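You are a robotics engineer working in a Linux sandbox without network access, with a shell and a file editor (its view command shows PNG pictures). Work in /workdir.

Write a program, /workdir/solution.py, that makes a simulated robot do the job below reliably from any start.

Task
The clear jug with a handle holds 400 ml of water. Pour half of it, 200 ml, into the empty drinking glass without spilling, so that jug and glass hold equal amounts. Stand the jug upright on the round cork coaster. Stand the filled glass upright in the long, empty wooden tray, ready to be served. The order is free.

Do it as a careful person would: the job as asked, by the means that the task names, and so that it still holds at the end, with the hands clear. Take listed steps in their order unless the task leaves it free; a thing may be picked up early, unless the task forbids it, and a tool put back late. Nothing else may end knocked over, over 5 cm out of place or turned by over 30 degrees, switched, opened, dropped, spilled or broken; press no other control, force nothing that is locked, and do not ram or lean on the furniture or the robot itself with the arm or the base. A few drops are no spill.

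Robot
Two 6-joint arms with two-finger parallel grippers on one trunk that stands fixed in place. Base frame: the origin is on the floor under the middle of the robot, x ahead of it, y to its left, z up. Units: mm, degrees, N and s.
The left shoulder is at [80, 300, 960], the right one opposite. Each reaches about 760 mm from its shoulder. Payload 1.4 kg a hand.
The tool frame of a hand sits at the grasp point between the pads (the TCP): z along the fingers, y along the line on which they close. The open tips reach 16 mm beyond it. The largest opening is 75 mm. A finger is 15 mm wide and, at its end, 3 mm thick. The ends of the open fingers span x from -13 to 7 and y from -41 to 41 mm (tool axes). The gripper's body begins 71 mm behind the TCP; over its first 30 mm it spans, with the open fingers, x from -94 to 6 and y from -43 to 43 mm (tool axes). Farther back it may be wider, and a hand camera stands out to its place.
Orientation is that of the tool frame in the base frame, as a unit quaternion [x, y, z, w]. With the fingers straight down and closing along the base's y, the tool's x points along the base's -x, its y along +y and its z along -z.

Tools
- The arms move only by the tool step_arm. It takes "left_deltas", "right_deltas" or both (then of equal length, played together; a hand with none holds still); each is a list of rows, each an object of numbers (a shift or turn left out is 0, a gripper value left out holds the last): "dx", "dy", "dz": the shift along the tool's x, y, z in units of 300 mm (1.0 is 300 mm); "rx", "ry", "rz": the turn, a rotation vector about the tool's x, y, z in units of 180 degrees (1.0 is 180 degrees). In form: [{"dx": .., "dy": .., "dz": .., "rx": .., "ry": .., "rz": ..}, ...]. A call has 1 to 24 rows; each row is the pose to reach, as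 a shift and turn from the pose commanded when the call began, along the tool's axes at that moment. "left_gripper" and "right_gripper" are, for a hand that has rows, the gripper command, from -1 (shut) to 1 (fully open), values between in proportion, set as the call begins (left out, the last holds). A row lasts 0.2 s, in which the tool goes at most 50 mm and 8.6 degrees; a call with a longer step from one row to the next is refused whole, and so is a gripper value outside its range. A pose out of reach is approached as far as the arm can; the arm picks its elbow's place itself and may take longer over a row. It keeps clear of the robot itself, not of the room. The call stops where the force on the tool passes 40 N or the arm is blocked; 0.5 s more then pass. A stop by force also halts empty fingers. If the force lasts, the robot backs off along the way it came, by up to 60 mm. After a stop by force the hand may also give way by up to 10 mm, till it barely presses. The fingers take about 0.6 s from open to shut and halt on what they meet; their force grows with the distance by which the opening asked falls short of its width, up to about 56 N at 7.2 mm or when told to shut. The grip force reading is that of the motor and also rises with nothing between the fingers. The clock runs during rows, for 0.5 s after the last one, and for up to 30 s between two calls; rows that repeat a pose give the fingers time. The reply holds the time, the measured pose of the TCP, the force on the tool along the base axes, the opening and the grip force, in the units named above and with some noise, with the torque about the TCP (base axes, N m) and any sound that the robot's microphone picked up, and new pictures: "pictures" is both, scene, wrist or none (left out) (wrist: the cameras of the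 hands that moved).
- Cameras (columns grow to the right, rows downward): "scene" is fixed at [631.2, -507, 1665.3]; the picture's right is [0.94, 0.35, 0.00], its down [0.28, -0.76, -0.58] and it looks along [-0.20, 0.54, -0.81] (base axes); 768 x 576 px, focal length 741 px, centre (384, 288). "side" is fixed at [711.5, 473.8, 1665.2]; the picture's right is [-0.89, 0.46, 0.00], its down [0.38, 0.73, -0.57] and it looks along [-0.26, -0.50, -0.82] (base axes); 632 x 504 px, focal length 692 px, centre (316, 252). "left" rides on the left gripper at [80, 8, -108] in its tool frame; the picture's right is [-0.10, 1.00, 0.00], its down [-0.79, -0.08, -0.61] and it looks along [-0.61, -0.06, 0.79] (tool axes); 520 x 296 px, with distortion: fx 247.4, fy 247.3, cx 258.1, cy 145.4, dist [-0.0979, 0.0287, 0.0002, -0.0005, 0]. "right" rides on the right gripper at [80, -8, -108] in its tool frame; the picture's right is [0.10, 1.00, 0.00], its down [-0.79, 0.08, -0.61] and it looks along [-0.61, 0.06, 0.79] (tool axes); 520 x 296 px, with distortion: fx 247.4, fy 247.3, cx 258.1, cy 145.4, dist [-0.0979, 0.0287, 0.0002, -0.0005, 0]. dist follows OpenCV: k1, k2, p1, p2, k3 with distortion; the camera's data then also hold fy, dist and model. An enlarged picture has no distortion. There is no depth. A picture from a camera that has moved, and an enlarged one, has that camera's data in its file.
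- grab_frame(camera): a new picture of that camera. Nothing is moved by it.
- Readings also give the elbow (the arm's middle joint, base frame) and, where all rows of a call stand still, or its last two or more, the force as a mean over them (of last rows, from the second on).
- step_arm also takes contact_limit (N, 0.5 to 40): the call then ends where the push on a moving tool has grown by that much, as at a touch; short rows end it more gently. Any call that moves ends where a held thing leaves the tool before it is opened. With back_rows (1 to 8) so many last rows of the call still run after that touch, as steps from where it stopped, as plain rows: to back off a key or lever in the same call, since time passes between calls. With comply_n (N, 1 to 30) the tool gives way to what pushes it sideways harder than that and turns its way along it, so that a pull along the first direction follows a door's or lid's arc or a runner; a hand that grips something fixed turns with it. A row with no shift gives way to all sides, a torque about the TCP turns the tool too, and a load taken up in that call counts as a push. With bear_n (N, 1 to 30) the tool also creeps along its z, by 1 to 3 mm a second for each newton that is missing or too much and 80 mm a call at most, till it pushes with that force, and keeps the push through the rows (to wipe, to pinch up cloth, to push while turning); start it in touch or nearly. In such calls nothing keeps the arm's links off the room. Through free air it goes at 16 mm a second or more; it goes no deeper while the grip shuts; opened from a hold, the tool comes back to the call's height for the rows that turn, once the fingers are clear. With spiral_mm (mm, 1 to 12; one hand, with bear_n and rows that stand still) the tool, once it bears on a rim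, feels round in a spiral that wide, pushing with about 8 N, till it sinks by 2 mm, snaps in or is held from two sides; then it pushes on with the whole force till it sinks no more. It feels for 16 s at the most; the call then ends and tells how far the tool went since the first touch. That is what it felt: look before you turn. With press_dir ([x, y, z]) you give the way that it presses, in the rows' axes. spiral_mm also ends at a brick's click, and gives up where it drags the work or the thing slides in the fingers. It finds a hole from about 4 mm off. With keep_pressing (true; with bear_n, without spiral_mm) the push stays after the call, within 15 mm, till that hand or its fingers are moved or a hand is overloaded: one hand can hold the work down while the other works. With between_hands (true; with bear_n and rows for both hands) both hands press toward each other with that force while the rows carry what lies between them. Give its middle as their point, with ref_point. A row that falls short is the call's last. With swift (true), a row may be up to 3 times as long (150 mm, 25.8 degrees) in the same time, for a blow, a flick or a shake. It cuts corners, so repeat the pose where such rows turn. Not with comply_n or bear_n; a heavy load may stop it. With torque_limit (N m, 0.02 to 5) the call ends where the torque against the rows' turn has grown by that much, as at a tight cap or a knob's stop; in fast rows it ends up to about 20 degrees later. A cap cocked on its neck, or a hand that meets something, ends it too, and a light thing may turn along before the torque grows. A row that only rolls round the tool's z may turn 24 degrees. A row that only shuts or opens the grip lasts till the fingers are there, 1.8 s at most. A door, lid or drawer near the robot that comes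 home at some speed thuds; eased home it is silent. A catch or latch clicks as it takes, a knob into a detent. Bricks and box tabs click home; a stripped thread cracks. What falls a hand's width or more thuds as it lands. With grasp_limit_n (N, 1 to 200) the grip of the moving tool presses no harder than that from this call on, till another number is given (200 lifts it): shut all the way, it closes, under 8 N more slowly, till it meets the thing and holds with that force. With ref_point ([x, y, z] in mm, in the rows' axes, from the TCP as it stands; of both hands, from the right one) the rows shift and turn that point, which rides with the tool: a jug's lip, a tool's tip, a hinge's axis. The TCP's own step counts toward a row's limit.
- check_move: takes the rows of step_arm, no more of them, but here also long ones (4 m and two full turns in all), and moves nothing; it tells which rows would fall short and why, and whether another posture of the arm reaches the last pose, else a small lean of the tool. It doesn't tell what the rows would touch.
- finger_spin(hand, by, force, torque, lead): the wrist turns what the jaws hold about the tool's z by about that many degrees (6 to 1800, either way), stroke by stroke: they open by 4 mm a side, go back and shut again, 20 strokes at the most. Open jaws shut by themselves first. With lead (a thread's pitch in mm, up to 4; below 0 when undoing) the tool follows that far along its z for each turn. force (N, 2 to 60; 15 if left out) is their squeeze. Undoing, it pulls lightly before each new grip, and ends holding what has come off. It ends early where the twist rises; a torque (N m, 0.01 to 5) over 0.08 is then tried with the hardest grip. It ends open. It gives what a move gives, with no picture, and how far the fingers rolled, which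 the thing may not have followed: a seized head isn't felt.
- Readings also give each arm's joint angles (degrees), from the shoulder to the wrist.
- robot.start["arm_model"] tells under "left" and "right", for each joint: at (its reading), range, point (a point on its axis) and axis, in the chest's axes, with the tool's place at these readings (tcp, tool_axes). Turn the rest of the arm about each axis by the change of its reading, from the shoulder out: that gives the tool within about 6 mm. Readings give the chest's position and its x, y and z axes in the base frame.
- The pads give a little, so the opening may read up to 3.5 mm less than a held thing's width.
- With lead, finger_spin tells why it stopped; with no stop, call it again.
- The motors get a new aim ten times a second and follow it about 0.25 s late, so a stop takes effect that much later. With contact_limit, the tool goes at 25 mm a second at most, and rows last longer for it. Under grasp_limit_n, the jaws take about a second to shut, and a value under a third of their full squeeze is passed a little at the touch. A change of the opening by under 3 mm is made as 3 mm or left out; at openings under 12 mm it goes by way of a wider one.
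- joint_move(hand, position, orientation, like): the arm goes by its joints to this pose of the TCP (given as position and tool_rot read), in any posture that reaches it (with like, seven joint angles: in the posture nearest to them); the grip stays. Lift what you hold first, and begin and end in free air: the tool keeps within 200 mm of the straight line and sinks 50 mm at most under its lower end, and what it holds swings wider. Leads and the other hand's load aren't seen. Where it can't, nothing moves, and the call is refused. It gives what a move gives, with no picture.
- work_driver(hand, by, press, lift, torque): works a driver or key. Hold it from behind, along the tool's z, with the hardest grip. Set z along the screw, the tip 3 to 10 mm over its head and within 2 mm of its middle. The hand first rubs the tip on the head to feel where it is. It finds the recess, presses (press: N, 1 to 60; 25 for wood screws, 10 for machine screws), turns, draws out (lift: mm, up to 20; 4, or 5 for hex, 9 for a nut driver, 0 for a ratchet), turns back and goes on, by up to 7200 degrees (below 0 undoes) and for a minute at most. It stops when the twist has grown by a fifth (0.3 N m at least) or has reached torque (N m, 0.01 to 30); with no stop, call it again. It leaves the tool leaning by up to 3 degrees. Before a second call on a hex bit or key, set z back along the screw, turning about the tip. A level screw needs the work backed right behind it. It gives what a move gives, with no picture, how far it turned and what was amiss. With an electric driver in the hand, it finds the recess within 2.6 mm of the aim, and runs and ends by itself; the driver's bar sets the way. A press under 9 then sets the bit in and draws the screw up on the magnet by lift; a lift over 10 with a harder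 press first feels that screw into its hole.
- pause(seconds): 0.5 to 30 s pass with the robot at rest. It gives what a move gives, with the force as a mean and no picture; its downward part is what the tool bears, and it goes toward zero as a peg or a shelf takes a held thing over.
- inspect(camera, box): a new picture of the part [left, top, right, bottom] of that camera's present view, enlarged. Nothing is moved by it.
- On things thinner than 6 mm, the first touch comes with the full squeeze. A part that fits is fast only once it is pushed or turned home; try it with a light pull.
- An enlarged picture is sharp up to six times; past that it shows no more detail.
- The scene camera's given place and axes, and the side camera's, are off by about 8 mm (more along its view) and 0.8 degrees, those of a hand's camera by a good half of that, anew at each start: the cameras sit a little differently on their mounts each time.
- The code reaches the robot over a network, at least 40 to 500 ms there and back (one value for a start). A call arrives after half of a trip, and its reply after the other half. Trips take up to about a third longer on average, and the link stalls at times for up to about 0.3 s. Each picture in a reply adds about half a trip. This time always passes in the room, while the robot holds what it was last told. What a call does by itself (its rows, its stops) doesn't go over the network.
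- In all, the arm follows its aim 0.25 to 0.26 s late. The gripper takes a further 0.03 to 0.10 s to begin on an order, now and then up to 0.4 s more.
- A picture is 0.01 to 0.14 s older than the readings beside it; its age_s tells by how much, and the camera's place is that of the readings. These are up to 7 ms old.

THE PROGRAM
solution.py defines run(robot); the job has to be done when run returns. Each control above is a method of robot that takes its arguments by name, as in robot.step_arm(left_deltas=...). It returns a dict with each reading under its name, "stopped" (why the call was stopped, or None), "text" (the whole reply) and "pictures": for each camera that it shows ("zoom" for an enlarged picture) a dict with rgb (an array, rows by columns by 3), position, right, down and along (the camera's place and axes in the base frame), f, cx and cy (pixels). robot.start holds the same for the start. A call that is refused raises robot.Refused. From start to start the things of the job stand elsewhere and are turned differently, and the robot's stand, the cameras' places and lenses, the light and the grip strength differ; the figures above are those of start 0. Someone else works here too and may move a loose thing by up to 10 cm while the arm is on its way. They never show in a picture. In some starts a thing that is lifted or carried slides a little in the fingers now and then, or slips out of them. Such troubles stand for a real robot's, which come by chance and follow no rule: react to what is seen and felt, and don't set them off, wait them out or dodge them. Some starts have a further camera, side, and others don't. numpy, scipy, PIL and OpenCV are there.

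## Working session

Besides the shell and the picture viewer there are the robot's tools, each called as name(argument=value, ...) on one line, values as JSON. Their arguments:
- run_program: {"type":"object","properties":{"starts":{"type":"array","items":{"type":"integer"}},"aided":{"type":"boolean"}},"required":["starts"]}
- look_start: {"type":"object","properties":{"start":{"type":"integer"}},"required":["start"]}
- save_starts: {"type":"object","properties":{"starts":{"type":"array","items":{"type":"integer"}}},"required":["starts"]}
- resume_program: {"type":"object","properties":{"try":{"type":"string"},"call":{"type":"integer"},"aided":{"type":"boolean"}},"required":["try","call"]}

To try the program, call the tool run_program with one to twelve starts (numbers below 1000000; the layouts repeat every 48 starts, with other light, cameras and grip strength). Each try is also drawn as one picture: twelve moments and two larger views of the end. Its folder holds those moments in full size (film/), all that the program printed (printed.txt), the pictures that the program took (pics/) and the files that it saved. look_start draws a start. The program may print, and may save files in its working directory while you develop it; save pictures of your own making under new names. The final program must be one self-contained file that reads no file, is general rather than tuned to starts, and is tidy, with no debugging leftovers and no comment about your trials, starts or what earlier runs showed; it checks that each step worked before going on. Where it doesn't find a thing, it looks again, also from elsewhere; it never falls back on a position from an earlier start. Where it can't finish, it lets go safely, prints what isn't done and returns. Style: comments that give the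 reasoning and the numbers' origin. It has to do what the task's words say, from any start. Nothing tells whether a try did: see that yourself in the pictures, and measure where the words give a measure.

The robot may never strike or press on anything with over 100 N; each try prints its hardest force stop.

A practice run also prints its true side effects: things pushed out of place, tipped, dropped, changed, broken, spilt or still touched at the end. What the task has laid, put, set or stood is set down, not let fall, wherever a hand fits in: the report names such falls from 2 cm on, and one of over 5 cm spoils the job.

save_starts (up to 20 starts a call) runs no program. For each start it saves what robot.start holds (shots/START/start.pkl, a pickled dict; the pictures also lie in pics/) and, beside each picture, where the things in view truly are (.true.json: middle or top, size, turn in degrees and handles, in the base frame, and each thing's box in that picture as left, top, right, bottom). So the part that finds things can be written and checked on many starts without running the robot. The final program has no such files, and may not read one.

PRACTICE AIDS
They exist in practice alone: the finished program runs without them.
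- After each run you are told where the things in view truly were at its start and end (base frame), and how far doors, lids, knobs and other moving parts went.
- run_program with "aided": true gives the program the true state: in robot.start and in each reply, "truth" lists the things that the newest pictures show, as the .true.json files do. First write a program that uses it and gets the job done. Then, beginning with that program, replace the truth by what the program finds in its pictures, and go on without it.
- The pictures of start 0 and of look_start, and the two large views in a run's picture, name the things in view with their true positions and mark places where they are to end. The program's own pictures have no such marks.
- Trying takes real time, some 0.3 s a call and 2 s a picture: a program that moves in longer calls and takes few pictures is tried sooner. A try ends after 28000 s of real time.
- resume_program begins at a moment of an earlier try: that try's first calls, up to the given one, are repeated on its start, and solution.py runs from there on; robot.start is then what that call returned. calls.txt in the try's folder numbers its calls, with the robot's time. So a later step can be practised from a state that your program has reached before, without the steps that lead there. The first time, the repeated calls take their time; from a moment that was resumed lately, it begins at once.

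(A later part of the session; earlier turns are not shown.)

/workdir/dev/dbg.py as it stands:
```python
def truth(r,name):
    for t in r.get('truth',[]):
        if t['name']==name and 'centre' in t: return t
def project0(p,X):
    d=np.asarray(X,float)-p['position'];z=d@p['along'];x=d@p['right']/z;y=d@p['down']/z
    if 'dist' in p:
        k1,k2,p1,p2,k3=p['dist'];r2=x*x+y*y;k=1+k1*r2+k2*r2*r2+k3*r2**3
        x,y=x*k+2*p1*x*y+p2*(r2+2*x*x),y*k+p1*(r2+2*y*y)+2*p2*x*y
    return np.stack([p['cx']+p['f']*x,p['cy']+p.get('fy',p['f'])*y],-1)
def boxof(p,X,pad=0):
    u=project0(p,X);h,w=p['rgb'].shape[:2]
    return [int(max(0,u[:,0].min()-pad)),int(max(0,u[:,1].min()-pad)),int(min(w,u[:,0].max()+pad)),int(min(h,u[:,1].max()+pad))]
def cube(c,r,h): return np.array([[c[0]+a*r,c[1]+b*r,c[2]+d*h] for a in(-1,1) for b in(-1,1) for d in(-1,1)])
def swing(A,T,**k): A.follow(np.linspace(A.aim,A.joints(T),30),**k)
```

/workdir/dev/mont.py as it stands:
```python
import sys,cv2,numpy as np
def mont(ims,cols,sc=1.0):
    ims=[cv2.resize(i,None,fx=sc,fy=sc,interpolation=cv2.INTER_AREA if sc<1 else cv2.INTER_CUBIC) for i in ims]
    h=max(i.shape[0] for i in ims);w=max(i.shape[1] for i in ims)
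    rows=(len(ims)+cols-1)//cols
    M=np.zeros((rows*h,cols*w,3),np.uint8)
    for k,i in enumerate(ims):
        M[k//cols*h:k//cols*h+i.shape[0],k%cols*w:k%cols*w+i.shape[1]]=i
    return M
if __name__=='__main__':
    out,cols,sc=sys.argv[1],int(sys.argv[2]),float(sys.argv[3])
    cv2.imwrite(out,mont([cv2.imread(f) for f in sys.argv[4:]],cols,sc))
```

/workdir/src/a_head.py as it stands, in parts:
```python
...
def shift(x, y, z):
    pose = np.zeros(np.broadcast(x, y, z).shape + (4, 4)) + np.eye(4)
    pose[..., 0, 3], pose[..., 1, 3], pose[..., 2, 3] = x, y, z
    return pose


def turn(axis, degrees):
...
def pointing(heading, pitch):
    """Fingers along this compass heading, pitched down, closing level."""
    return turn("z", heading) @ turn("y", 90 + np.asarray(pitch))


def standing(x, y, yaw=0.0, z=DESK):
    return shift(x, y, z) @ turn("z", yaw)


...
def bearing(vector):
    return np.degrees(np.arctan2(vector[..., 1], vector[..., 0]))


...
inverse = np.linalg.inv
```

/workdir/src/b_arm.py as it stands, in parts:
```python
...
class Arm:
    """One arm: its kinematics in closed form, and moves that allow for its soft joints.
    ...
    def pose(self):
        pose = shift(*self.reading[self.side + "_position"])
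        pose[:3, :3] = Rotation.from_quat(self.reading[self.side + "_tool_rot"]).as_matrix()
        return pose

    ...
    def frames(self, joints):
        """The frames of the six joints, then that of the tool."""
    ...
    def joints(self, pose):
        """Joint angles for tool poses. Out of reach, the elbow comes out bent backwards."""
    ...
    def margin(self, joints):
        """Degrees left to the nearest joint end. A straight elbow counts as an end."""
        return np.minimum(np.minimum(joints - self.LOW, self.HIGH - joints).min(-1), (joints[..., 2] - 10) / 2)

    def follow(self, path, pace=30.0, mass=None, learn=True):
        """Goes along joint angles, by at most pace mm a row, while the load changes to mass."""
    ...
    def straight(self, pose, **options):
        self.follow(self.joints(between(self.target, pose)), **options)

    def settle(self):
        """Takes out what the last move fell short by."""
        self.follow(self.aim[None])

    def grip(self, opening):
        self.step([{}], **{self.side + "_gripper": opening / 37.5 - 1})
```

View /workdir/view/m1.png

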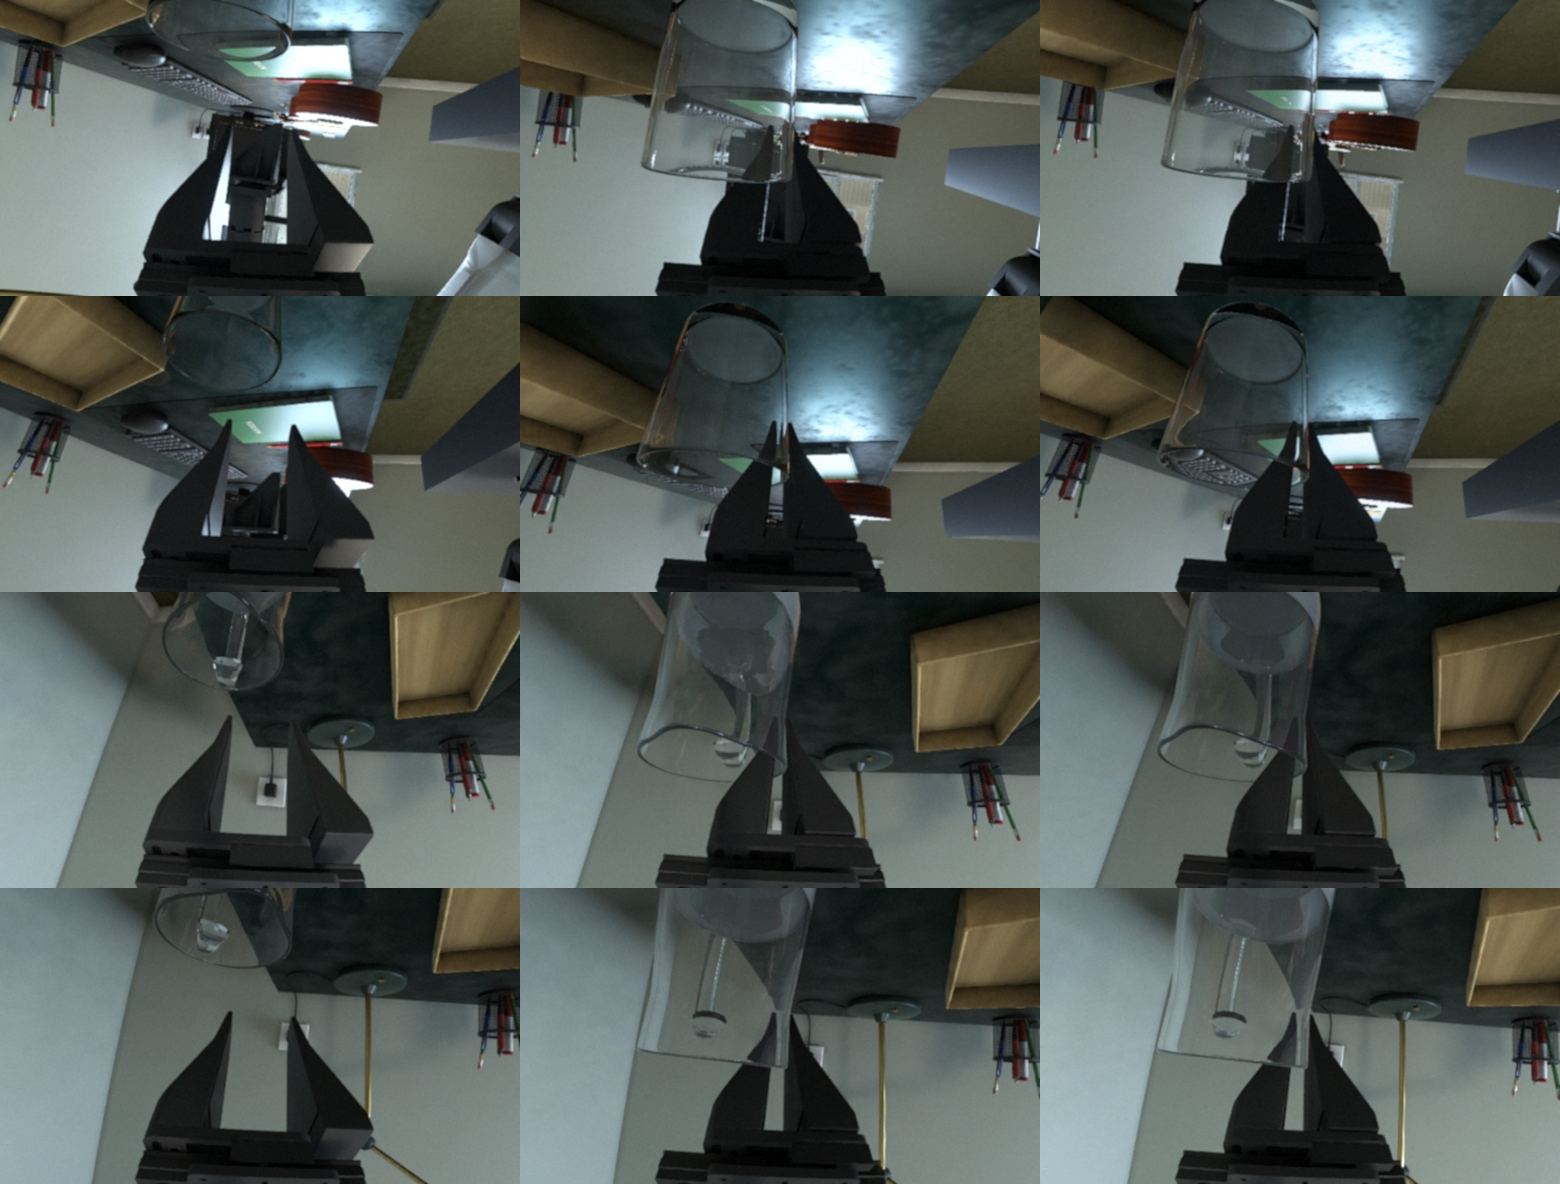

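```bash
cd /workdir; cat > dev/e7.py <<'E'
def run(robot):
    A=Arm(robot,'right')
    def see(c,r=110):
        x=robot.inspect(camera='side',box=boxof(robot.start['pictures']['side'],cube(c,r,r)));return truth(x,'water jug')
    J=truth(robot.start,'water jug')
    A.straight(shift(330,-330,1000)@pointing(0,55));A.grip(40)
    first=True
    for z,deep,pitch,roll in((96,10,14,0),(88,10,14,0),(104,10,14,0),(96,2,14,0),(96,16,14,0),(96,6,22,0),(88,6,22,0),(96,6,16,-10),(88,6,16,-15),(104,2,14,0)):
        O=standing(J['centre'][0],J['centre'][1],J['yaw'])@shift(-17.5,0,0)
        g=shift(76,0,z)@pointing(90,pitch)@turn('z',roll)@shift(0,0,deep)
        out=[]
        def snap(tag):
            E=A.pose@inverse(g);J=see(E[:3]@[0,0,84,1]);d=inverse(E)@[*J['centre'],1]-[17.5,0,84,1]
            out.append('%s d%s tilt %d/%d op%.1f'%(tag,d[:3].round().astype(int),J['tilt'],np.degrees(np.arccos(E[2,2])).round(),A.opening));return J
        try:
            if first: swing(A,O@shift(0,-70,100)@g);first=False
            A.straight(O@shift(0,-55,0)@g);A.settle()
            A.straight(O@g,pace=8);A.settle();snap('at')
            A.grip(0);snap('shut');robot.grab_frame(camera='right')
            A.load_at=inverse(g)[:3]@[3,0,55,1]
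            A.follow(np.array([A.aim]*9),mass=0.75,pace=6,learn=False)
            A.straight(shift(0,0,35)@O@g,pace=5);A.settle();snap('lift')
            A.straight(shift(0,0,70)@O@turn('y',-45)@g,pace=15);A.settle();snap('t45')
            A.straight(shift(0,0,35)@O@g,pace=15);A.settle()
            A.straight(O@g,pace=4,learn=False);A.follow(np.array([A.aim]*9),mass=0,pace=6,learn=False)
        except Stopped as e: out.append(str(e)[:60]);A.mass=0
        A.grip(40);A.straight(O@shift(0,-55,10)@g,pace=10);J0=J;J=see(J['centre'])
        print((z,deep,pitch,roll),' | '.join(out),'end',np.subtract(J['centre'],J0['centre']),J['yaw']-J0['yaw'])
        if J['tilt']>5: return
E
cat src/a_head.py src/b_arm.py dev/dbg.py dev/e7.py > solution.py
```

```text
(no output)
```

run_program(starts=[19], aided=true)

```text
start 19: the program crashed; ended at 227 s after 121 calls; force stops 0; side effects: water jug is still touched; picture: runs/017_start19/film.png
truly, at the start (base frame, mm): water jug middle [520.0, -145.0, 834.0], turned -39.0 degrees; tumbler middle [357.0, 136.0, 796.0], turned -133.0 degrees; coaster top [351.0, -177.0, 756.0], turned 110.0 degrees; string tray top [719.0, 33.0, 754.0], turned 177.0 degrees; practice notebook middle [470.0, 300.0, 758.0], turned -84.0 degrees; pencil middle [440.0, 415.0, 756.0], turned 7.0 degrees; coaster middle [351.0, -177.0, 753.0], turned 110.0 degrees; mahogany ukulele middle [477.0, 720.0, 789.0], turned -26.0 degrees; computer mouse middle [730.0, 245.0, 771.0], turned -80.0 degrees; desk pad middle [594.0, 604.0, 751.0], turned -90.0 degrees; desk lamp arm middle [677.0, 305.0, 1181.0], turned to 0.1 degrees (shut -25.0, open 30.0); string tray middle [719.0, 33.0, 770.0], turned 177.0 degrees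; keyboard middle [755.0, 515.0, 765.0], turned -86.0 degrees
truly, at the end (base frame, mm): water jug middle [560.0, -146.0, 834.0], turned -3.0 degrees; tumbler middle [357.0, 136.0, 796.0], turned -133.0 degrees; coaster top [351.0, -177.0, 756.0], turned 110.0 degrees; string tray top [719.0, 33.0, 754.0], turned 177.0 degrees; practice notebook middle [470.0, 300.0, 758.0], turned -84.0 degrees; pencil middle [440.0, 415.0, 756.0], turned 7.0 degrees; coaster middle [351.0, -177.0, 753.0], turned 110.0 degrees; string tray middle [719.0, 33.0, 770.0], turned 177.0 degrees; mahogany ukulele middle [477.0, 720.0, 789.0], turned -26.0 degrees; computer mouse middle [730.0, 245.0, 771.0], turned -80.0 degrees; desk lamp button middle [910.0, -40.0, 773.0], slid to -0.0 (shut 0.0, open 3.0); desk pad middle [594.0, 604.0, 751.0], turned -90.0 degrees; desk lamp arm middle [677.0, 305.0, 1181.0], turned to 0.1 degrees (shut -25.0, open 30.0); desk lamp middle [960.0, -60.0, 940.0], turned -90.0 degrees; keyboard middle [755.0, 515.0, 765.0], turned -86.0 degrees
truly, parts that move: desk lamp arm turns from -25 (shut) to 30 (open) degrees: 0.1 at the start, 0.1 to 0.1 on the way, 0.1 at the end; desk lamp button slides from 0 (shut) to 3 (open) mm: -0 at the start, -0 to -0 on the way, -0 at the end
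(96, 10, 14, 0) at d[0 2 2] tilt 0/1 op39.8 | shut d[-2  2  1] tilt 0/1 op15.4 | lift d[-4  2 -2] tilt 1/0 op15.1 | t45 d[-6 -1 -4] tilt 48/45 op14.2 end [11.  1.  0.] 19.0
(88, 10, 14, 0) at d[-1  1  0] tilt 0/0 op40.3 | shut d[-2  0 -3] tilt 1/2 op15.1 | lift d[-2  2 -9] tilt 6/0 op14.4 | t45 d[-4 -1 -6] tilt 49/45 op14.2 end [10.  1.  0.] 6.0
(104, 10, 14, 0) at d[-3  4  0] tilt 0/1 op40.3 | shut d[-4  4  0] tilt 0/1 op14.4 | lift d[-7  7 -3] tilt 1/0 op14.4 | t45 d[-8  4  1] tilt 44/45 op14.2 end [-1.  5.  0.] 6.0
(96, 2, 14, 0) at d[3 0 4] tilt 0/1 op40.1 | shut d[-2 -1 -5] tilt 4/3 op13.2 | lift d[-1  0 -9] tilt 10/0 op13.0 | t45 d[-4 -1 -5] tilt 54/45 op13.0 end [  9. -19.   0.] -15.0
(96, 16, 14, 0) at d[-4  7 -3] tilt 0/1 op39.8 | shut d[-3  5 -5] tilt 1/1 op14.6 | lift d[-4  6 -9] tilt 2/0 op14.4 | t45 d[-7  3 -7] tilt 47/45 op14.2 end [12.  9.  0.] 21.0
Traceback (most recent call last):
  File "solution.py", line 229, in run
    A.grip(40);A.straight(O@shift(0,-55,10)@g,pace=10);J0=J;J=see(J['centre'])
               ~~~~~~~~~~^^^^^^^^^^^^^^^^^^^^^^^^^^^^^
  File "solution.py", line 180, in straight
    self.follow(self.joints(between(self.target, pose)), **options)
    ~~~~~~~~~~~^^^^^^^^^^^^^^^^^^^^^^^^^^^^^^^^^^^^^^^^^^^^^^^^^^^^
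  File "solution.py", line 166, in follow
    self.step([dict(zip(("dx", "dy", "dz", "rx", "ry", "rz"), row)) for row in rows.tolist()])
    ~~~~~~~~~^^^^^^^^^^^^^^^^^^^^^^^^^^^^^^^^^^^^^^^^^^^^^^^^^^^^^^^^^^^^^^^^^^^^^^^^^^^^^^^^^
  File "solution.py", line 177, in step
    raise Stopped(self.reading["stopped"])
<run_path>.Stopped: stopped in row 23 (right hand): the arm was blocked (hand on something outside); the commanded pose is now the measured one
```

```bash
cd /workdir; ls runs/017_start19/film; tail -5 runs/017_start19/calls.txt | cut -c1-300; P=runs/017_start19/pics; python dev/mont.py view/m1.png 4 0.7 $(ls $P/*_zoom.png | head -5) $(ls $P/*_zoom.png | tail -4) $(ls $P/*_right.png | tail -3)
```

```text
00_0s.png
01_20s.png
02_37s.png
03_56s.png
04_78s.png
05_91s.png
06_109s.png
07_125s.png
08_148s.png
09_174s.png
10_197s.png
11_227s.png
117 214.7 s inspect
118 218.2 s step_arm
119 220.5 s step_arm
120 221.5 s step_arm
121 226.6 s step_arm
```

View /workdir/view/m1.png

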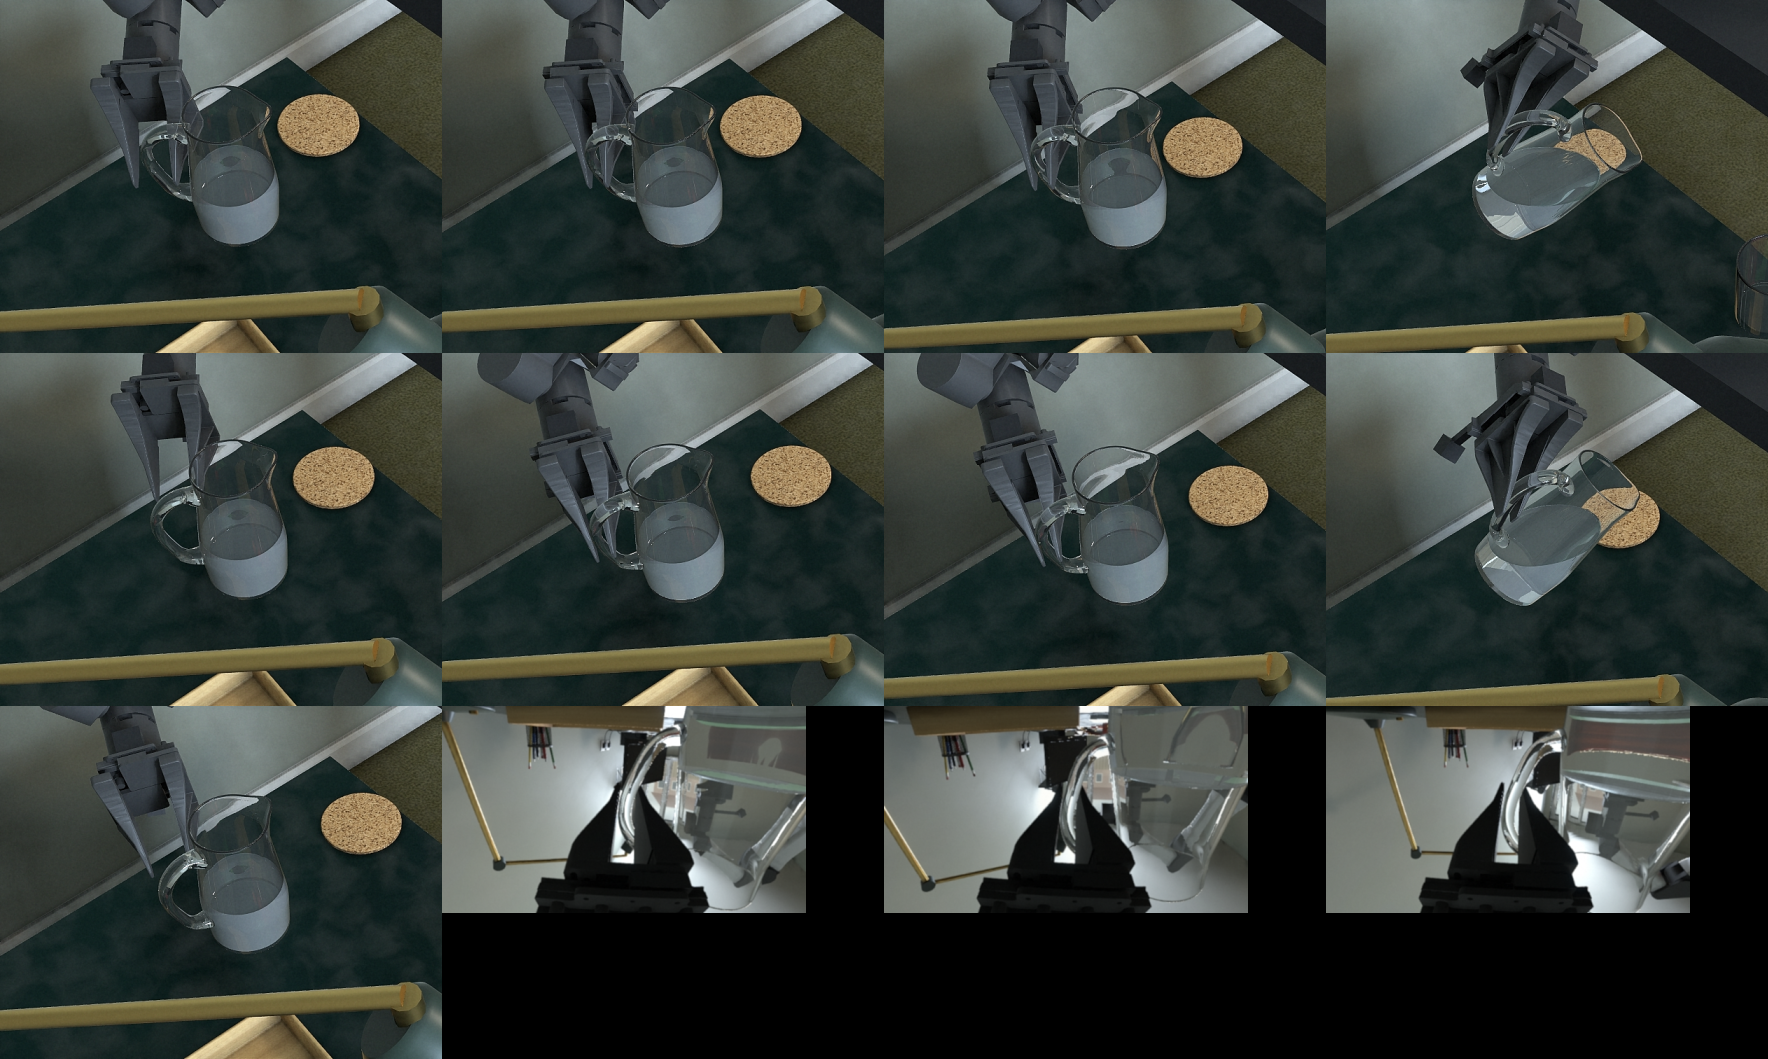

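View /workdir/runs/017_start19/film.png

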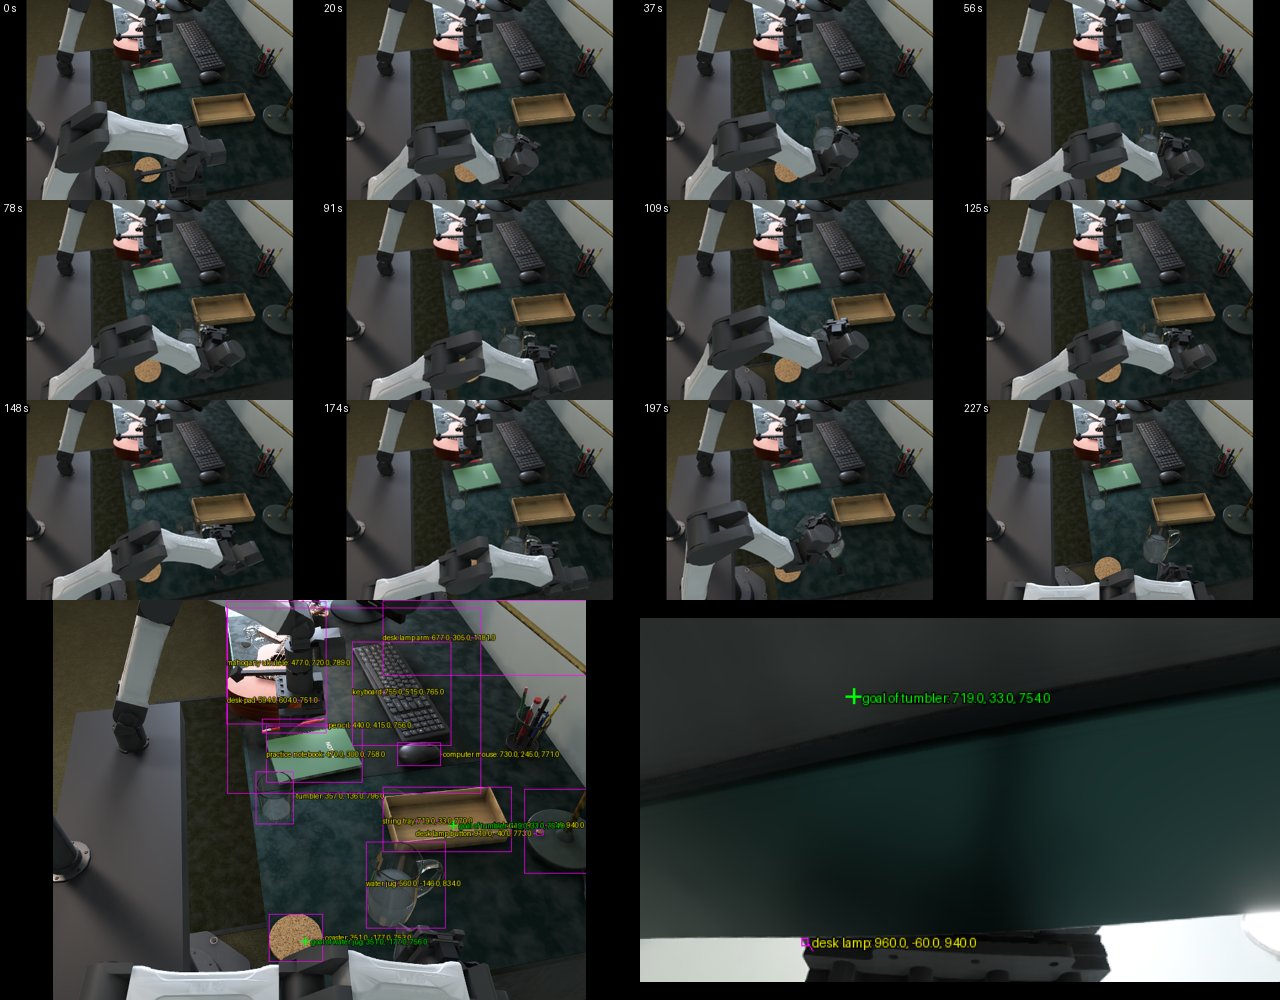

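```bash
cd /workdir; cat > dev/e7.py <<'E'
def run(robot):
    A=Arm(robot,'right')
    def see(c,r=110):
        x=robot.inspect(camera='side',box=boxof(robot.start['pictures']['side'],cube(c,r,r)));return truth(x,'water jug')
    J=truth(robot.start,'water jug')
    A.straight(shift(330,-330,1000)@pointing(0,55));A.grip(40)
    first=True
    for z,deep,pitch,rad,op in((100,10,14,76,40),(100,10,14,76,30),(100,6,14,78,32),(104,8,18,78,32),(108,8,14,78,32),(100,8,22,78,32),(96,12,18,76,32),(112,8,14,78,32)):
        O=standing(J['centre'][0],J['centre'][1],J['yaw'])@shift(-17.5,0,0)
        g=shift(rad,0,z)@pointing(90,pitch)@shift(0,0,deep)
        out=[]
        if A.margin(A.joints(O@shift(0,-55,0)@g))<5: print('reach');return
        def snap(tag):
            E=A.pose@inverse(g);J=see(E[:3]@[0,0,84,1]);d=inverse(E)@[*J['centre'],1]-[17.5,0,84,1]
            out.append('%s d%s t%d/%d y%d op%.1f'%(tag,d[:3].round().astype(int),J['tilt'],np.degrees(np.arccos(E[2,2])).round(),J['yaw']-bearing(E[:3,0]).round(),A.opening));return J
        try:
            A.grip(op)
            if first: swing(A,O@shift(0,-70,100)@g);first=False
            A.straight(O@shift(0,-55,0)@g);A.settle()
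            A.straight(O@g,pace=8);A.settle();snap('at')
            A.grip(0);snap('shut')
            A.load_at=inverse(g)[:3]@[3,0,55,1]
            A.follow(np.array([A.aim]*9),mass=0.75,pace=6,learn=False)
            A.straight(shift(0,0,35)@O@g,pace=5);A.settle();snap('lift')
            A.straight(shift(0,0,70)@O@turn('y',-45)@g,pace=15);A.settle()
            A.straight(shift(0,0,35)@O@g,pace=15);A.settle();snap('back')
            A.straight(O@g,pace=4,learn=False);A.follow(np.array([A.aim]*9),mass=0,pace=6,learn=False);snap('down')
            A.grip(op);snap('open')
        except Stopped as e: out.append(str(e)[:60]);A.mass=0;A.grip(op)
        A.straight(O@shift(0,-55,10)@g,pace=10);J0=J;J=see(J['centre'])
        print((z,deep,pitch,rad,op),' | '.join(out),'end',np.subtract(J['centre'],J0['centre']),J['yaw']-J0['yaw'])
        if J['tilt']>5: return
E
cat src/a_head.py src/b_arm.py dev/dbg.py dev/e7.py > solution.py
```

```text
(no output)
```

run_program(starts=[18], aided=true)

```text
start 18: the program ran to its end; ended at 207 s after 116 calls; force stops 0; side effects: water jug tipped; spilled 391 ml or g; string tray was pushed out of place; something was spilt; picture: runs/018_start18/film.png
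truly, at the start (base frame, mm): water jug middle [454.0, -120.0, 834.0], turned -87.0 degrees; tumbler middle [470.0, 27.0, 796.0], turned 73.0 degrees; coaster top [315.0, -76.0, 756.0], turned 112.0 degrees; string tray top [671.0, -60.0, 754.0], turned 112.0 degrees; practice notebook middle [420.0, 350.0, 758.0], turned -84.0 degrees; pencil middle [390.0, 465.0, 756.0], turned 7.0 degrees; coaster middle [315.0, -76.0, 753.0], turned 112.0 degrees; computer mouse middle [680.0, 295.0, 771.0], turned -80.0 degrees; desk lamp arm middle [627.0, 355.0, 1181.0], turned to 0.1 degrees (shut -25.0, open 30.0); string tray middle [671.0, -60.0, 770.0], turned 112.0 degrees; mahogany ukulele middle [427.0, 770.0, 789.0], turned -26.0 degrees; desk pad middle [544.0, 654.0, 751.0], turned -90.0 degrees; keyboard middle [705.0, 565.0, 765.0], turned -86.0 degrees
truly, at the end (base frame, mm): water jug middle [560.0, -99.0, 787.0], turned -36.0 degrees; tumbler middle [471.0, 27.0, 796.0], turned 74.0 degrees; coaster top [315.0, -76.0, 756.0], turned 112.0 degrees; string tray top [738.0, -36.0, 754.0], turned 92.0 degrees; practice notebook middle [420.0, 350.0, 758.0], turned -84.0 degrees; pencil middle [390.0, 465.0, 756.0], turned 7.0 degrees; coaster middle [315.0, -76.0, 753.0], turned 112.0 degrees; computer mouse middle [680.0, 295.0, 771.0], turned -80.0 degrees; string tray middle [738.0, -36.0, 770.0], turned 92.0 degrees; desk lamp arm middle [627.0, 355.0, 1181.0], turned to 0.1 degrees (shut -25.0, open 30.0); mahogany ukulele middle [427.0, 770.0, 789.0], turned -26.0 degrees; desk pad middle [544.0, 654.0, 751.0], turned -90.0 degrees; desk lamp button middle [860.0, 10.0, 773.0], slid to -0.0 (shut 0.0, open 3.0); keyboard middle [705.0, 565.0,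 765.0], turned -86.0 degrees; desk lamp middle [910.0, -10.0, 940.0], turned -90.0 degrees
truly, parts that move: desk lamp arm turns from -25 (shut) to 30 (open) degrees: 0.1 at the start, 0.1 to 0.1 on the way, 0.1 at the end; desk lamp button slides from 0 (shut) to 3 (open) mm: -0 at the start, -0 to -0 on the way, -0 at the end
(100, 10, 14, 76, 40) at d[1 6 1] t0/0 y7 op39.8 | shut d[ 1  3 -7] t5/4 y7 op13.6 | lift d[  1   0 -13] t10/0 y9 op13.4 | back d[  1   1 -14] t13/1 y8 op13.0 | down d[ 3  1 -9] t9/4 y9 op12.8 | open d[  7   5 -10] t2/3 y15 op39.6 end [  9. -11.   0.] 13.0
(100, 10, 14, 76, 30) at d[2 4 2] t0/0 y5 op29.7 | shut d[ 0  2 -3] t2/2 y6 op15.0 | lift d[ 0  0 -7] t5/0 y7 op15.0 | back d[-1  0 -7] t6/0 y7 op14.7 | down d[ 1  0 -3] t4/2 y7 op14.7 | open d[ 4  3 -6] t0/2 y10 op29.7 end [ 6. -4.  0.] 9.0
(100, 6, 14, 78, 32) at d[0 1 2] t0/0 y1 op32.8 | shut d[1 1 0] t2/1 y1 op15.6 | lift d[ 1  0 -4] t4/0 y1 op15.4 | back d[-1  0 -3] t4/1 y1 op15.4 | down d[1 0 0] t3/1 y1 op15.4 | open d[ 3  1 -2] t0/1 y4 op32.1 end [ 6. -3.  0.] 4.0
(104, 8, 18, 78, 32) at d[1 4 1] t0/0 y6 op32.1 | shut d[ 2  4 -1] t2/1 y7 op15.0 | lift d[-1  3 -7] t7/0 y6 op14.3 | back d[ 0  4 -8] t8/1 y5 op13.9 | down d[ 1  4 -4] t6/2 y6 op13.9 | open d[  7   7 -10] t0/2 y16 op31.9 end [18. -3.  0.] 16.0
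(108, 8, 14, 78, 32) at d[2 4 1] t0/0 y7 op31.7 | shut d[1 3 2] t1/0 y8 op14.7 | lift d[ 0  3 -1] t2/0 y8 op14.7 | stopped in row 22 (right hand): the arm was blocked; the com end [ 67.  42. -47.] 9.0
```

```bash
cd /workdir; python - <<'E'
s=open('dev/e7.py').read()
s=s.replace("for z,deep,pitch,rad,op in((100,10,14,76,40),(100,10,14,76,30),(100,6,14,78,32),(104,8,18,78,32),(108,8,14,78,32),(100,8,22,78,32),(96,12,18,76,32),(112,8,14,78,32)):",
"for z,deep,pitch,al,op in((108,8,20,45,40),(108,8,20,30,50),(100,8,20,45,40),(116,8,20,45,40),(108,14,20,45,40),(108,1,20,45,40),(108,8,28,45,40),(108,12,25,30,50),(106,8,20,60,36)):")
s=s.replace("shift(rad,0,z)@pointing(90,pitch)","shift(78,0,z)@pointing(180-al,pitch)").replace("(z,deep,pitch,rad,op)","(z,deep,pitch,al,op)")
s=s.replace("O@shift(0,-55,0)@g","O@g@shift(0,0,-55)").replace("O@shift(0,-70,100)@g","shift(0,0,100)@O@g@shift(0,0,-70)").replace("O@shift(0,-55,10)@g","O@g@shift(0,0,-55)")
s=s.replace("out.append(str(e)[:60]);A.mass=0;A.grip(op)","print(out,e);return")
s=s.replace("y%d op%.1f'","y%d op%.1f s%d'").replace("A.opening));return J","A.opening,np.linalg.norm(A.frames(A.order)[-1][:3,3]-A.pose[:3,3])));return J")
s=s.replace("A.straight(shift(0,0,70)@O@turn('y',-45)@g,pace=15);A.settle()\n","A.straight(shift(0,0,70)@O@turn('y',-45)@g,pace=15);A.settle();snap('t45')\n").replace(";snap('back')","").replace(";snap('down')","").replace(";snap('open')","")
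open('dev/e7.py','w').write(s)
E
cat src/a_head.py src/b_arm.py dev/dbg.py dev/e7.py > solution.py
```

```text
(no output)
```

run_program(starts=[18], aided=true)

```text
start 18: the program ran to its end; ended at 110 s after 58 calls; force stops 0; side effects: water jug is still touched; picture: runs/019_start18/film.png
truly, at the start (base frame, mm): water jug middle [454.0, -120.0, 834.0], turned -87.0 degrees; tumbler middle [470.0, 27.0, 796.0], turned 73.0 degrees; coaster top [315.0, -76.0, 756.0], turned 112.0 degrees; string tray top [671.0, -60.0, 754.0], turned 112.0 degrees; practice notebook middle [420.0, 350.0, 758.0], turned -84.0 degrees; pencil middle [390.0, 465.0, 756.0], turned 7.0 degrees; coaster middle [315.0, -76.0, 753.0], turned 112.0 degrees; computer mouse middle [680.0, 295.0, 771.0], turned -80.0 degrees; desk lamp arm middle [627.0, 355.0, 1181.0], turned to 0.1 degrees (shut -25.0, open 30.0); string tray middle [671.0, -60.0, 770.0], turned 112.0 degrees; mahogany ukulele middle [427.0, 770.0, 789.0], turned -26.0 degrees; desk pad middle [544.0, 654.0, 751.0], turned -90.0 degrees; keyboard middle [705.0, 565.0, 765.0], turned -86.0 degrees
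truly, at the end (base frame, mm): water jug middle [454.0, -151.0, 844.0], turned -103.0 degrees; tumbler middle [470.0, 27.0, 796.0], turned 73.0 degrees; coaster top [315.0, -76.0, 756.0], turned 112.0 degrees; string tray top [671.0, -60.0, 754.0], turned 112.0 degrees; practice notebook middle [420.0, 350.0, 758.0], turned -84.0 degrees; pencil middle [390.0, 465.0, 756.0], turned 7.0 degrees; coaster middle [315.0, -76.0, 753.0], turned 112.0 degrees; string tray middle [671.0, -60.0, 770.0], turned 112.0 degrees; computer mouse middle [680.0, 295.0, 771.0], turned -80.0 degrees; desk lamp arm middle [627.0, 355.0, 1181.0], turned to 0.1 degrees (shut -25.0, open 30.0); mahogany ukulele middle [427.0, 770.0, 789.0], turned -26.0 degrees; desk pad middle [544.0, 654.0, 751.0], turned -90.0 degrees; keyboard middle [705.0, 565.0, 765.0], turned -86.0 degrees
truly, parts that move: desk lamp arm turns from -25 (shut) to 30 (open) degrees: 0.1 at the start, 0.1 to 0.1 on the way, 0.1 at the end; desk lamp button slides from 0 (shut) to 3 (open) mm: -0 at the start, -0 to -0 on the way, -0 at the end
(108, 8, 20, 45, 40) at d[0 0 0] t0/0 y0 op40.0 s2 | shut d[-2  3  4] t7/1 y-5 op17.6 s3 | lift d[ 0 -2 -4] t12/0 y-3 op16.9 s62 | t45 d[ 0 -6 -2] t48/45 y-3 op16.9 s58 end [-3. -4.  0.] 16.0
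(108, 8, 20, 30, 50) at d[0 0 0] t0/0 y0 op49.9 s4 | shut d[-2  4  3] t4/1 y-4 op17.2 s5 | lift d[ 13  24 -18] t17/2 y-26 op15.4 s49 | t45 d[ 13  21 -17] t59/45 y-46 op15.2 s60 end [ 22. -16.   0.] -36.0
['at d[1 1 0] t0/1 y2 op40.3 s2', 'shut d[-1  0  2] t1/1 y0 op18.0 s2'] stopped in row 3 (right hand): the arm was blocked; the commanded pose is now the measured one
```

```bash
cd /workdir; cat dev/e5.py; for r in 012 013; do echo == $r; cat runs/${r}*/printed.txt | cut -c1-220 | tail -45; done; cat runs/019_start18/calls.txt | tail -8
```

```text
def run(robot):
    st=dict(robot.start);A=Arm(robot,'right',st)
    A.grip(0)
    for name,T,step in(('radial',pose(tool(15,35),[560,-150,760]),8),('radial',pose(tool(15,35),[560,-150,760]),35),('tang',pose(tool(-50,35),[520,-220,760]),8)):
        A.bias[:]=0
        A.go(tr(0,0,120)@T);A.go(tr(0,0,15)@T,fix=1)
        out=[]
        for d in range(step+24 if step<10 else step,140,step):
            # command the joints as if a weight had to be pushed down
            A.com=np.zeros(3);q=A.ik(T)[0];m=-0.1
            u=(A.chain(q-np.degrees(A.torque(q,m)/KP))[0]-T)[2,3];m*=d/-u
            r=A.go(T,n=6,mass=m,learn=0)
            if r['stopped']: print(name,out[-2:],'STOP at',d);break
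            out.append((d,(A.cmd[:3,3]-A.T[:3,3]).round(0).tolist(),(A.ik(A.cmd)[0]-A.ik(A.T)[0]).round(1).tolist(),st['right_wrist_force']))
        else: print(name,out[-2:],'no stop')
        A.go(tr(0,0,120)@T,mass=0,n=12,learn=0)
== 012
{'name': 'water jug', 'centre': [542.0, -99.0, 860.0], 'size': [140.0, 95.0, 168.0], 'yaw': -68.0, 'tilt': 6, 'foot_top_z': [767.0, 952.0], 'handles': [[566.0, -156.0, 889.0]]}
STOP stopped in row 1 (right hand): the arm was blocked; the comm
stopped in row 1 (right hand): the arm was blocked; the commanded pose is now the measured one
== 013
0.0
at jug [545.0, -101.0, 834.0] -69.0 0 exp [ 543. -101.  834.] 0.1 op 35.9 sag 4.0
shut jug [545.0, -96.0, 837.0] -68.0 3 exp [545. -97. 842.] 2.1 op 14.7 sag 9.0
load jug [545.0, -95.0, 837.0] -68.0 3 exp [547. -96. 845.] 2.6 op 14.7 sag 58.0
lift err [  1.5   1.3 -12.2] [-0.5  1.3 -0.1] op 14.7 bias [ 0.3 -0.6 -0.7  0.4 -0.1 -0.4]
lift err [ 2.3  2.5 -9.8] [-1.8  1.   0.6] op 14.7 bias [ 0.2  1.5  0.4  0.6 -0.4  1. ]
lift jug [496.0, -87.0, 852.0] -94.0 9 exp [495. -88. 862.] 2.1 op 14.7 sag 74.0
near err [-4.2 -2.7  6.7] [ 0.1 -0.   0.4] op 14.7 bias [ 0.2 -0.5 -1.1  0.1 -0.7  1. ]
t50 jug [524.0, 1.0, 877.0] -89.0 56 exp [520.   1. 889.] 49.9 op 14.7 sag 46.0
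t55 jug [526.0, -1.0, 878.0] -87.0 62 exp [521.  -0. 890.] 55.0 op 14.7 sag 43.0
!! right hand out of reach, approached as far as the arm can: row 1 (row 1: the arm would meet the other arm; short by 3.0 mm and 1.0 degrees)
t60 jug [527.0, -1.0, 878.0] -88.0 62 exp [522.   0. 890.] 55.3 op 14.7 sag 43.0
!! right hand out of reach, approached as far as the arm can: row 1 (row 1: the arm would meet the other arm; short by 9.0 mm and 6.0 degrees)
t63 jug [527.0, -1.0, 878.0] -88.0 62 exp [522.   0. 890.] 55.3 op 14.7 sag 51.0
Traceback (most recent call last):
  File "solution.py", line 200, in run
    A.go(T@g,mm=10,deg=2,mass=0.75-0.2*np.clip((t-62)/16,0,1))
    ~~~~^^^^^^^^^^^^^^^^^^^^^^^^^^^^^^^^^^^^^^^^^^^^^^^^^^^^^^
  File "solution.py", line 161, in go
    r=s.follow([pose(rotv(v*k/n)@T0[:3,:3],T0[:3,3]+d*k/n) for k in range(1,n+1)],**kw)
  File "solution.py", line 150, in follow
    r=s.robot.step_arm(**{s.side+'_deltas':rows},**kw);s.r.update(r);s.cmd=C
Refused: row 1 steps farther than a row can; nothing moved
51 98.4 s step_arm
52 99.8 s step_arm
53 100.0 s inspect
54 101.2 s step_arm
55 101.4 s inspect
56 105.4 s step_arm
57 108.1 s step_arm
58 110.1 s step_arm
```

```bash
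cd /workdir; for r in 008 009 010 011; do echo == $r; cat runs/${r}*/printed.txt | cut -c1-260 | tail -22; done; cat dev/e4.py
```

```text
== 008
  File "<frozen runpy>", line 88, in _run_code
  File "solution.py", line 193, in run
    if rep(nm+'- %d'%v,A.go(H,mm=v,deg=v/4)): break
       ~~~^^^^^^^^^^^^^^^^^^^^^^^^^^^^^^^^^^
  File "solution.py", line 186, in rep
    if r['stopped']: lift()
                     ~~~~^^
  File "solution.py", line 182, in lift
    A.go(A.aim,mass=0.7,n=8,learn=0);A.go(H,mm=3,deg=0.5,fix=1)
    ~~~~^^^^^^^^^^^^^^^^^^^^^^^^^^^^
  File "solution.py", line 161, in go
    r=s.follow([pose(rotv(v*k/n)@T0[:3,:3],T0[:3,3]+d*k/n) for k in range(1,n+1)],**kw)
  File "solution.py", line 150, in follow
    r=s.robot.step_arm(**{s.side+'_deltas':rows},**kw);s.r.update(r);s.cmd=C
           ~~~~~~~~~~~~^^
Refused: row 1 steps farther than a row can; nothing moved
== 009
n 4 pad 1 d [  0. -60.   0.] ok C-M [ 9. -7. 24.] dq [-0.7  1.9 -0.1 -1.6 -0.7 -0.6] dt 1.6 z 855.4
n 4 pad 0 d [ 0. 60.  0.] ok C-M [ 7. 13. 19.] dq [ 0.7  0.4 -1.4 -1.6  0.6  0.9] dt 1.4 z 860.4
n 4 pad 0 d [  0. -60.   0.] ok C-M [ 9. -7. 24.] dq [-0.7  2.1 -0.2 -1.1 -0.8 -0.6] dt 1.3 z 855.3
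n 2 pad 4 d [ 0. 60.  0.] ok C-M [ 8. 12. 19.] dq [ 0.6  0.2 -1.7 -1.4  0.6  0.9] dt 1.8 z 860.4
n 2 pad 4 d [  0. -60.   0.] ok C-M [ 7. -6. 23.] dq [-0.6  2.2  0.2 -1.4 -0.7 -0.6] dt 1.8 z 855.6
n 2 pad 0 d [ 0. 60.  0.] ok C-M [ 7. 11. 18.] dq [ 0.4  0.4 -1.1 -1.8  0.7  1. ] dt 1.0 z 860.7
n 2 pad 0 d [  0. -60.   0.] ok C-M [ 7. -7. 22.] dq [-0.6  2.1  0.2 -1.3 -0.9 -0.6] dt 1.0 z 856.5
n 16 pad 0 d [20.  0.  0.] ok C-M [17. -7. 24.] dq [-0.8  0.4 -1.7 -2.4 -1.3 -0.5] dt 3.7 z 855.0
n 16 pad 0 d [-50.   0.   0.] ok C-M [ 3.  7. 20.] dq [ 0.4  2.   0.  -1.   0.6  0.3] dt 3.8 z 858.7
n 16 pad 0 d [30.  0.  0.] ok C-M [12.  2. 21.] dq [-0.2  0.5 -1.4 -2.2 -0.3  0.6] dt 3.8 z 857.7
n 4 pad 3 d [20.  0.  0.] ok C-M [14. -2. 22.] dq [-0.4  0.4 -1.5 -2.2 -0.8  0.4] dt 2.0 z 857.2
n 4 pad 3 d [-50.   0.   0.] ok C-M [ 3.  6. 20.] dq [ 0.3  2.2  0.  -0.5  0.7  0.3] dt 1.9 z 858.6
n 4 pad 3 d [30.  0.  0.] ok C-M [14. -0. 21.] dq [-0.5  0.5 -1.7 -1.8  0.1  0.3] dt 2.0 z 857.6
n 4 pad 0 d [20.  0.  0.] ok C-M [14. -3. 22.] dq [-0.5  0.5 -1.5 -2.  -0.8  0.2] dt 1.4 z 856.7
n 4 pad 0 d [-50.   0.   0.] ok C-M [ 3.  6. 20.] dq [ 0.3  1.9  0.  -1.1  0.7  0.3] dt 1.4 z 859.2
n 4 pad 0 d [30.  0.  0.] ok C-M [14.  1. 21.] dq [-0.3  0.4 -1.7 -1.9 -0.4  0.5] dt 1.3 z 857.5
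n 16 pad 0 d [ 0.  0. 30.] ok C-M [18.  6. 49.] dq [-0.2  3.  -1.7 -3.1  0.3  1.1] dt 3.8 z 859.7
n 16 pad 0 d [  0.   0. -30.] ok C-M [12.  3. 21.] dq [-0.   0.1 -1.  -3.6 -0.3  0.8] dt 3.8 z 858.2
n 4 pad 3 d [ 0.  0. 30.] ok C-M [18.  6. 50.] dq [-0.1  2.9 -1.7 -3.4  0.3  1.2] dt 1.9 z 859.4
n 4 pad 3 d [  0.   0. -30.] ok C-M [11.  3. 21.] dq [-0.1  0.2 -1.1 -3.2 -0.   0.9] dt 2.0 z 858.4
n 4 pad 0 d [ 0.  0. 30.] ok C-M [18.  6. 49.] dq [-0.2  3.1 -1.6 -3.   0.6  1. ] dt 1.4 z 859.5
n 4 pad 0 d [  0.   0. -30.] ok C-M [11.  3. 20.] dq [-0.1  0.1 -0.9 -3.5 -0.1  1. ] dt 1.4 z 858.7
== 010
radial [(128, [-2.0, -0.0, -3.0], [-0.0, -0.5, -0.1, -0.1, 0.1, -0.1], [-3.7, -0.5, 2.4]), (136, [-3.0, -1.0, -5.0], [-0.1, -0.9, -0.1, -0.2, 0.0, -0.1], [-2.6, -0.5, 2.0])] no stop
radial [(70, [-7.0, -1.0, -5.0], [0.0, -0.2, 0.4, 0.9, -0.1, 0.3], [0.3, -0.4, 2.1]), (105, [-5.0, -0.0, -6.0], [0.1, -0.7, 0.2, 0.0, 0.0, 0.2], [-0.9, -0.8, 1.5])] no stop
STOP stopped in row 6 (right hand): the force on the tool passed 
tang [] STOP at 32
== 011
STOP stopped in row 4 (right hand): the force on the tool passed 
STOP stopped in row 6 (right hand): the arm was blocked (hand on 
radial [(112, [-104.0, -31.0, -108.0], [-0.1, -8.2, 3.0, 13.8, 0.9, 0.1], [-10.7, -3.9, 27.6]), (120, [-112.0, -33.0, -112.0], [-0.1, -8.6, 3.3, 14.5, 1.0, 0.0], [-9.0, -2.7, 27.6])] STOP at 128
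radial [(70, [-55.0, -18.0, -74.0], [0.0, -5.7, 2.3, 5.9, -0.4, -0.4], [-10.3, -2.8, 24.8]), (105, [-86.0, -29.0, -97.0], [-0.1, -7.2, 3.1, 10.7, -0.2, -0.4], [-11.0, -4.0, 27.1])] no stop
tang [(128, [-102.0, -3.0, -93.0], [-0.2, -7.9, 5.1, 7.1, 15.1, 0.2], [0.6, 1.3, 28.9]), (136, [-111.0, -5.0, -97.0], [-0.2, -8.4, 5.6, 7.6, 16.0, 0.2], [0.0, 0.7, 30.7])] no stop
def run(robot):
    st=dict(robot.start);A=Arm(robot,'right',st)
    J=truth(robot.start,'water jug');yaw=J['yaw']
    JP=pose(rz(yaw),np.array([*J['centre'][:2],750])-17.5*rz(yaw)[:,0])
    R=tool(90,12);g=pose(R,np.array([72,0,96])+10*R[:,2])
    A.grip(36)
    A.go(JP@tr(0,-70,30)@g);A.go(JP@tr(0,-50,0)@g,fix=1)
    A.go(JP@g,mm=8,fix=1);A.grip(0)
    A.com=inv(g)[:3]@[3,0,55,1]
    H=tr(0,0,40)@JP@g
    f=open('blk.txt','w');cnt=[0]
    def mv(T,n,mass=None,learn=0,tag=''):
        t=st['clock'];c0=A.cmd.copy();m0=A.T.copy();r=A.go(T,n=n,mm=99,deg=99,mass=mass,learn=learn);cnt[0]+=1
        e=A.cmd[:3,3]-A.T[:3,3]
        print(cnt[0],tag,'n',n,'STOP' if r['stopped'] else 'ok','C-M',e.round(0),round(np.linalg.norm(e)),'dq',(A.ik(A.cmd)[0]-A.ik(A.T)[0]).round(1),'F',st['right_wrist_force'],'z',A.T[2,3],file=f,flush=True)
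        if r['stopped']: print(r['stopped']);raise StopIteration
    try:
        mv(A.aim,8,0.7);mv(H,10,0.8)
        print(truth(robot.grab_frame(camera='scene'),'water jug'))
        for k in range(10): mv(H,1,tag='still')
        for k in range(1,11): mv(tr(0,0,2*k)@H,1,tag='up')
        for k in range(9,-1,-1): mv(tr(0,0,2*k)@H,1,tag='dn')
        for d in(10,20,30,40,50,60,70):
            for n in(12,4,2):
                if d/n<30: mv(tr(0,d,0)@H,n,tag='y+%d'%d);mv(H,n,tag='y-%d'%d)
        for k in range(1,11): mv(tr(4*k,0,0)@H,1,tag='x')
    except StopIteration: pass
```

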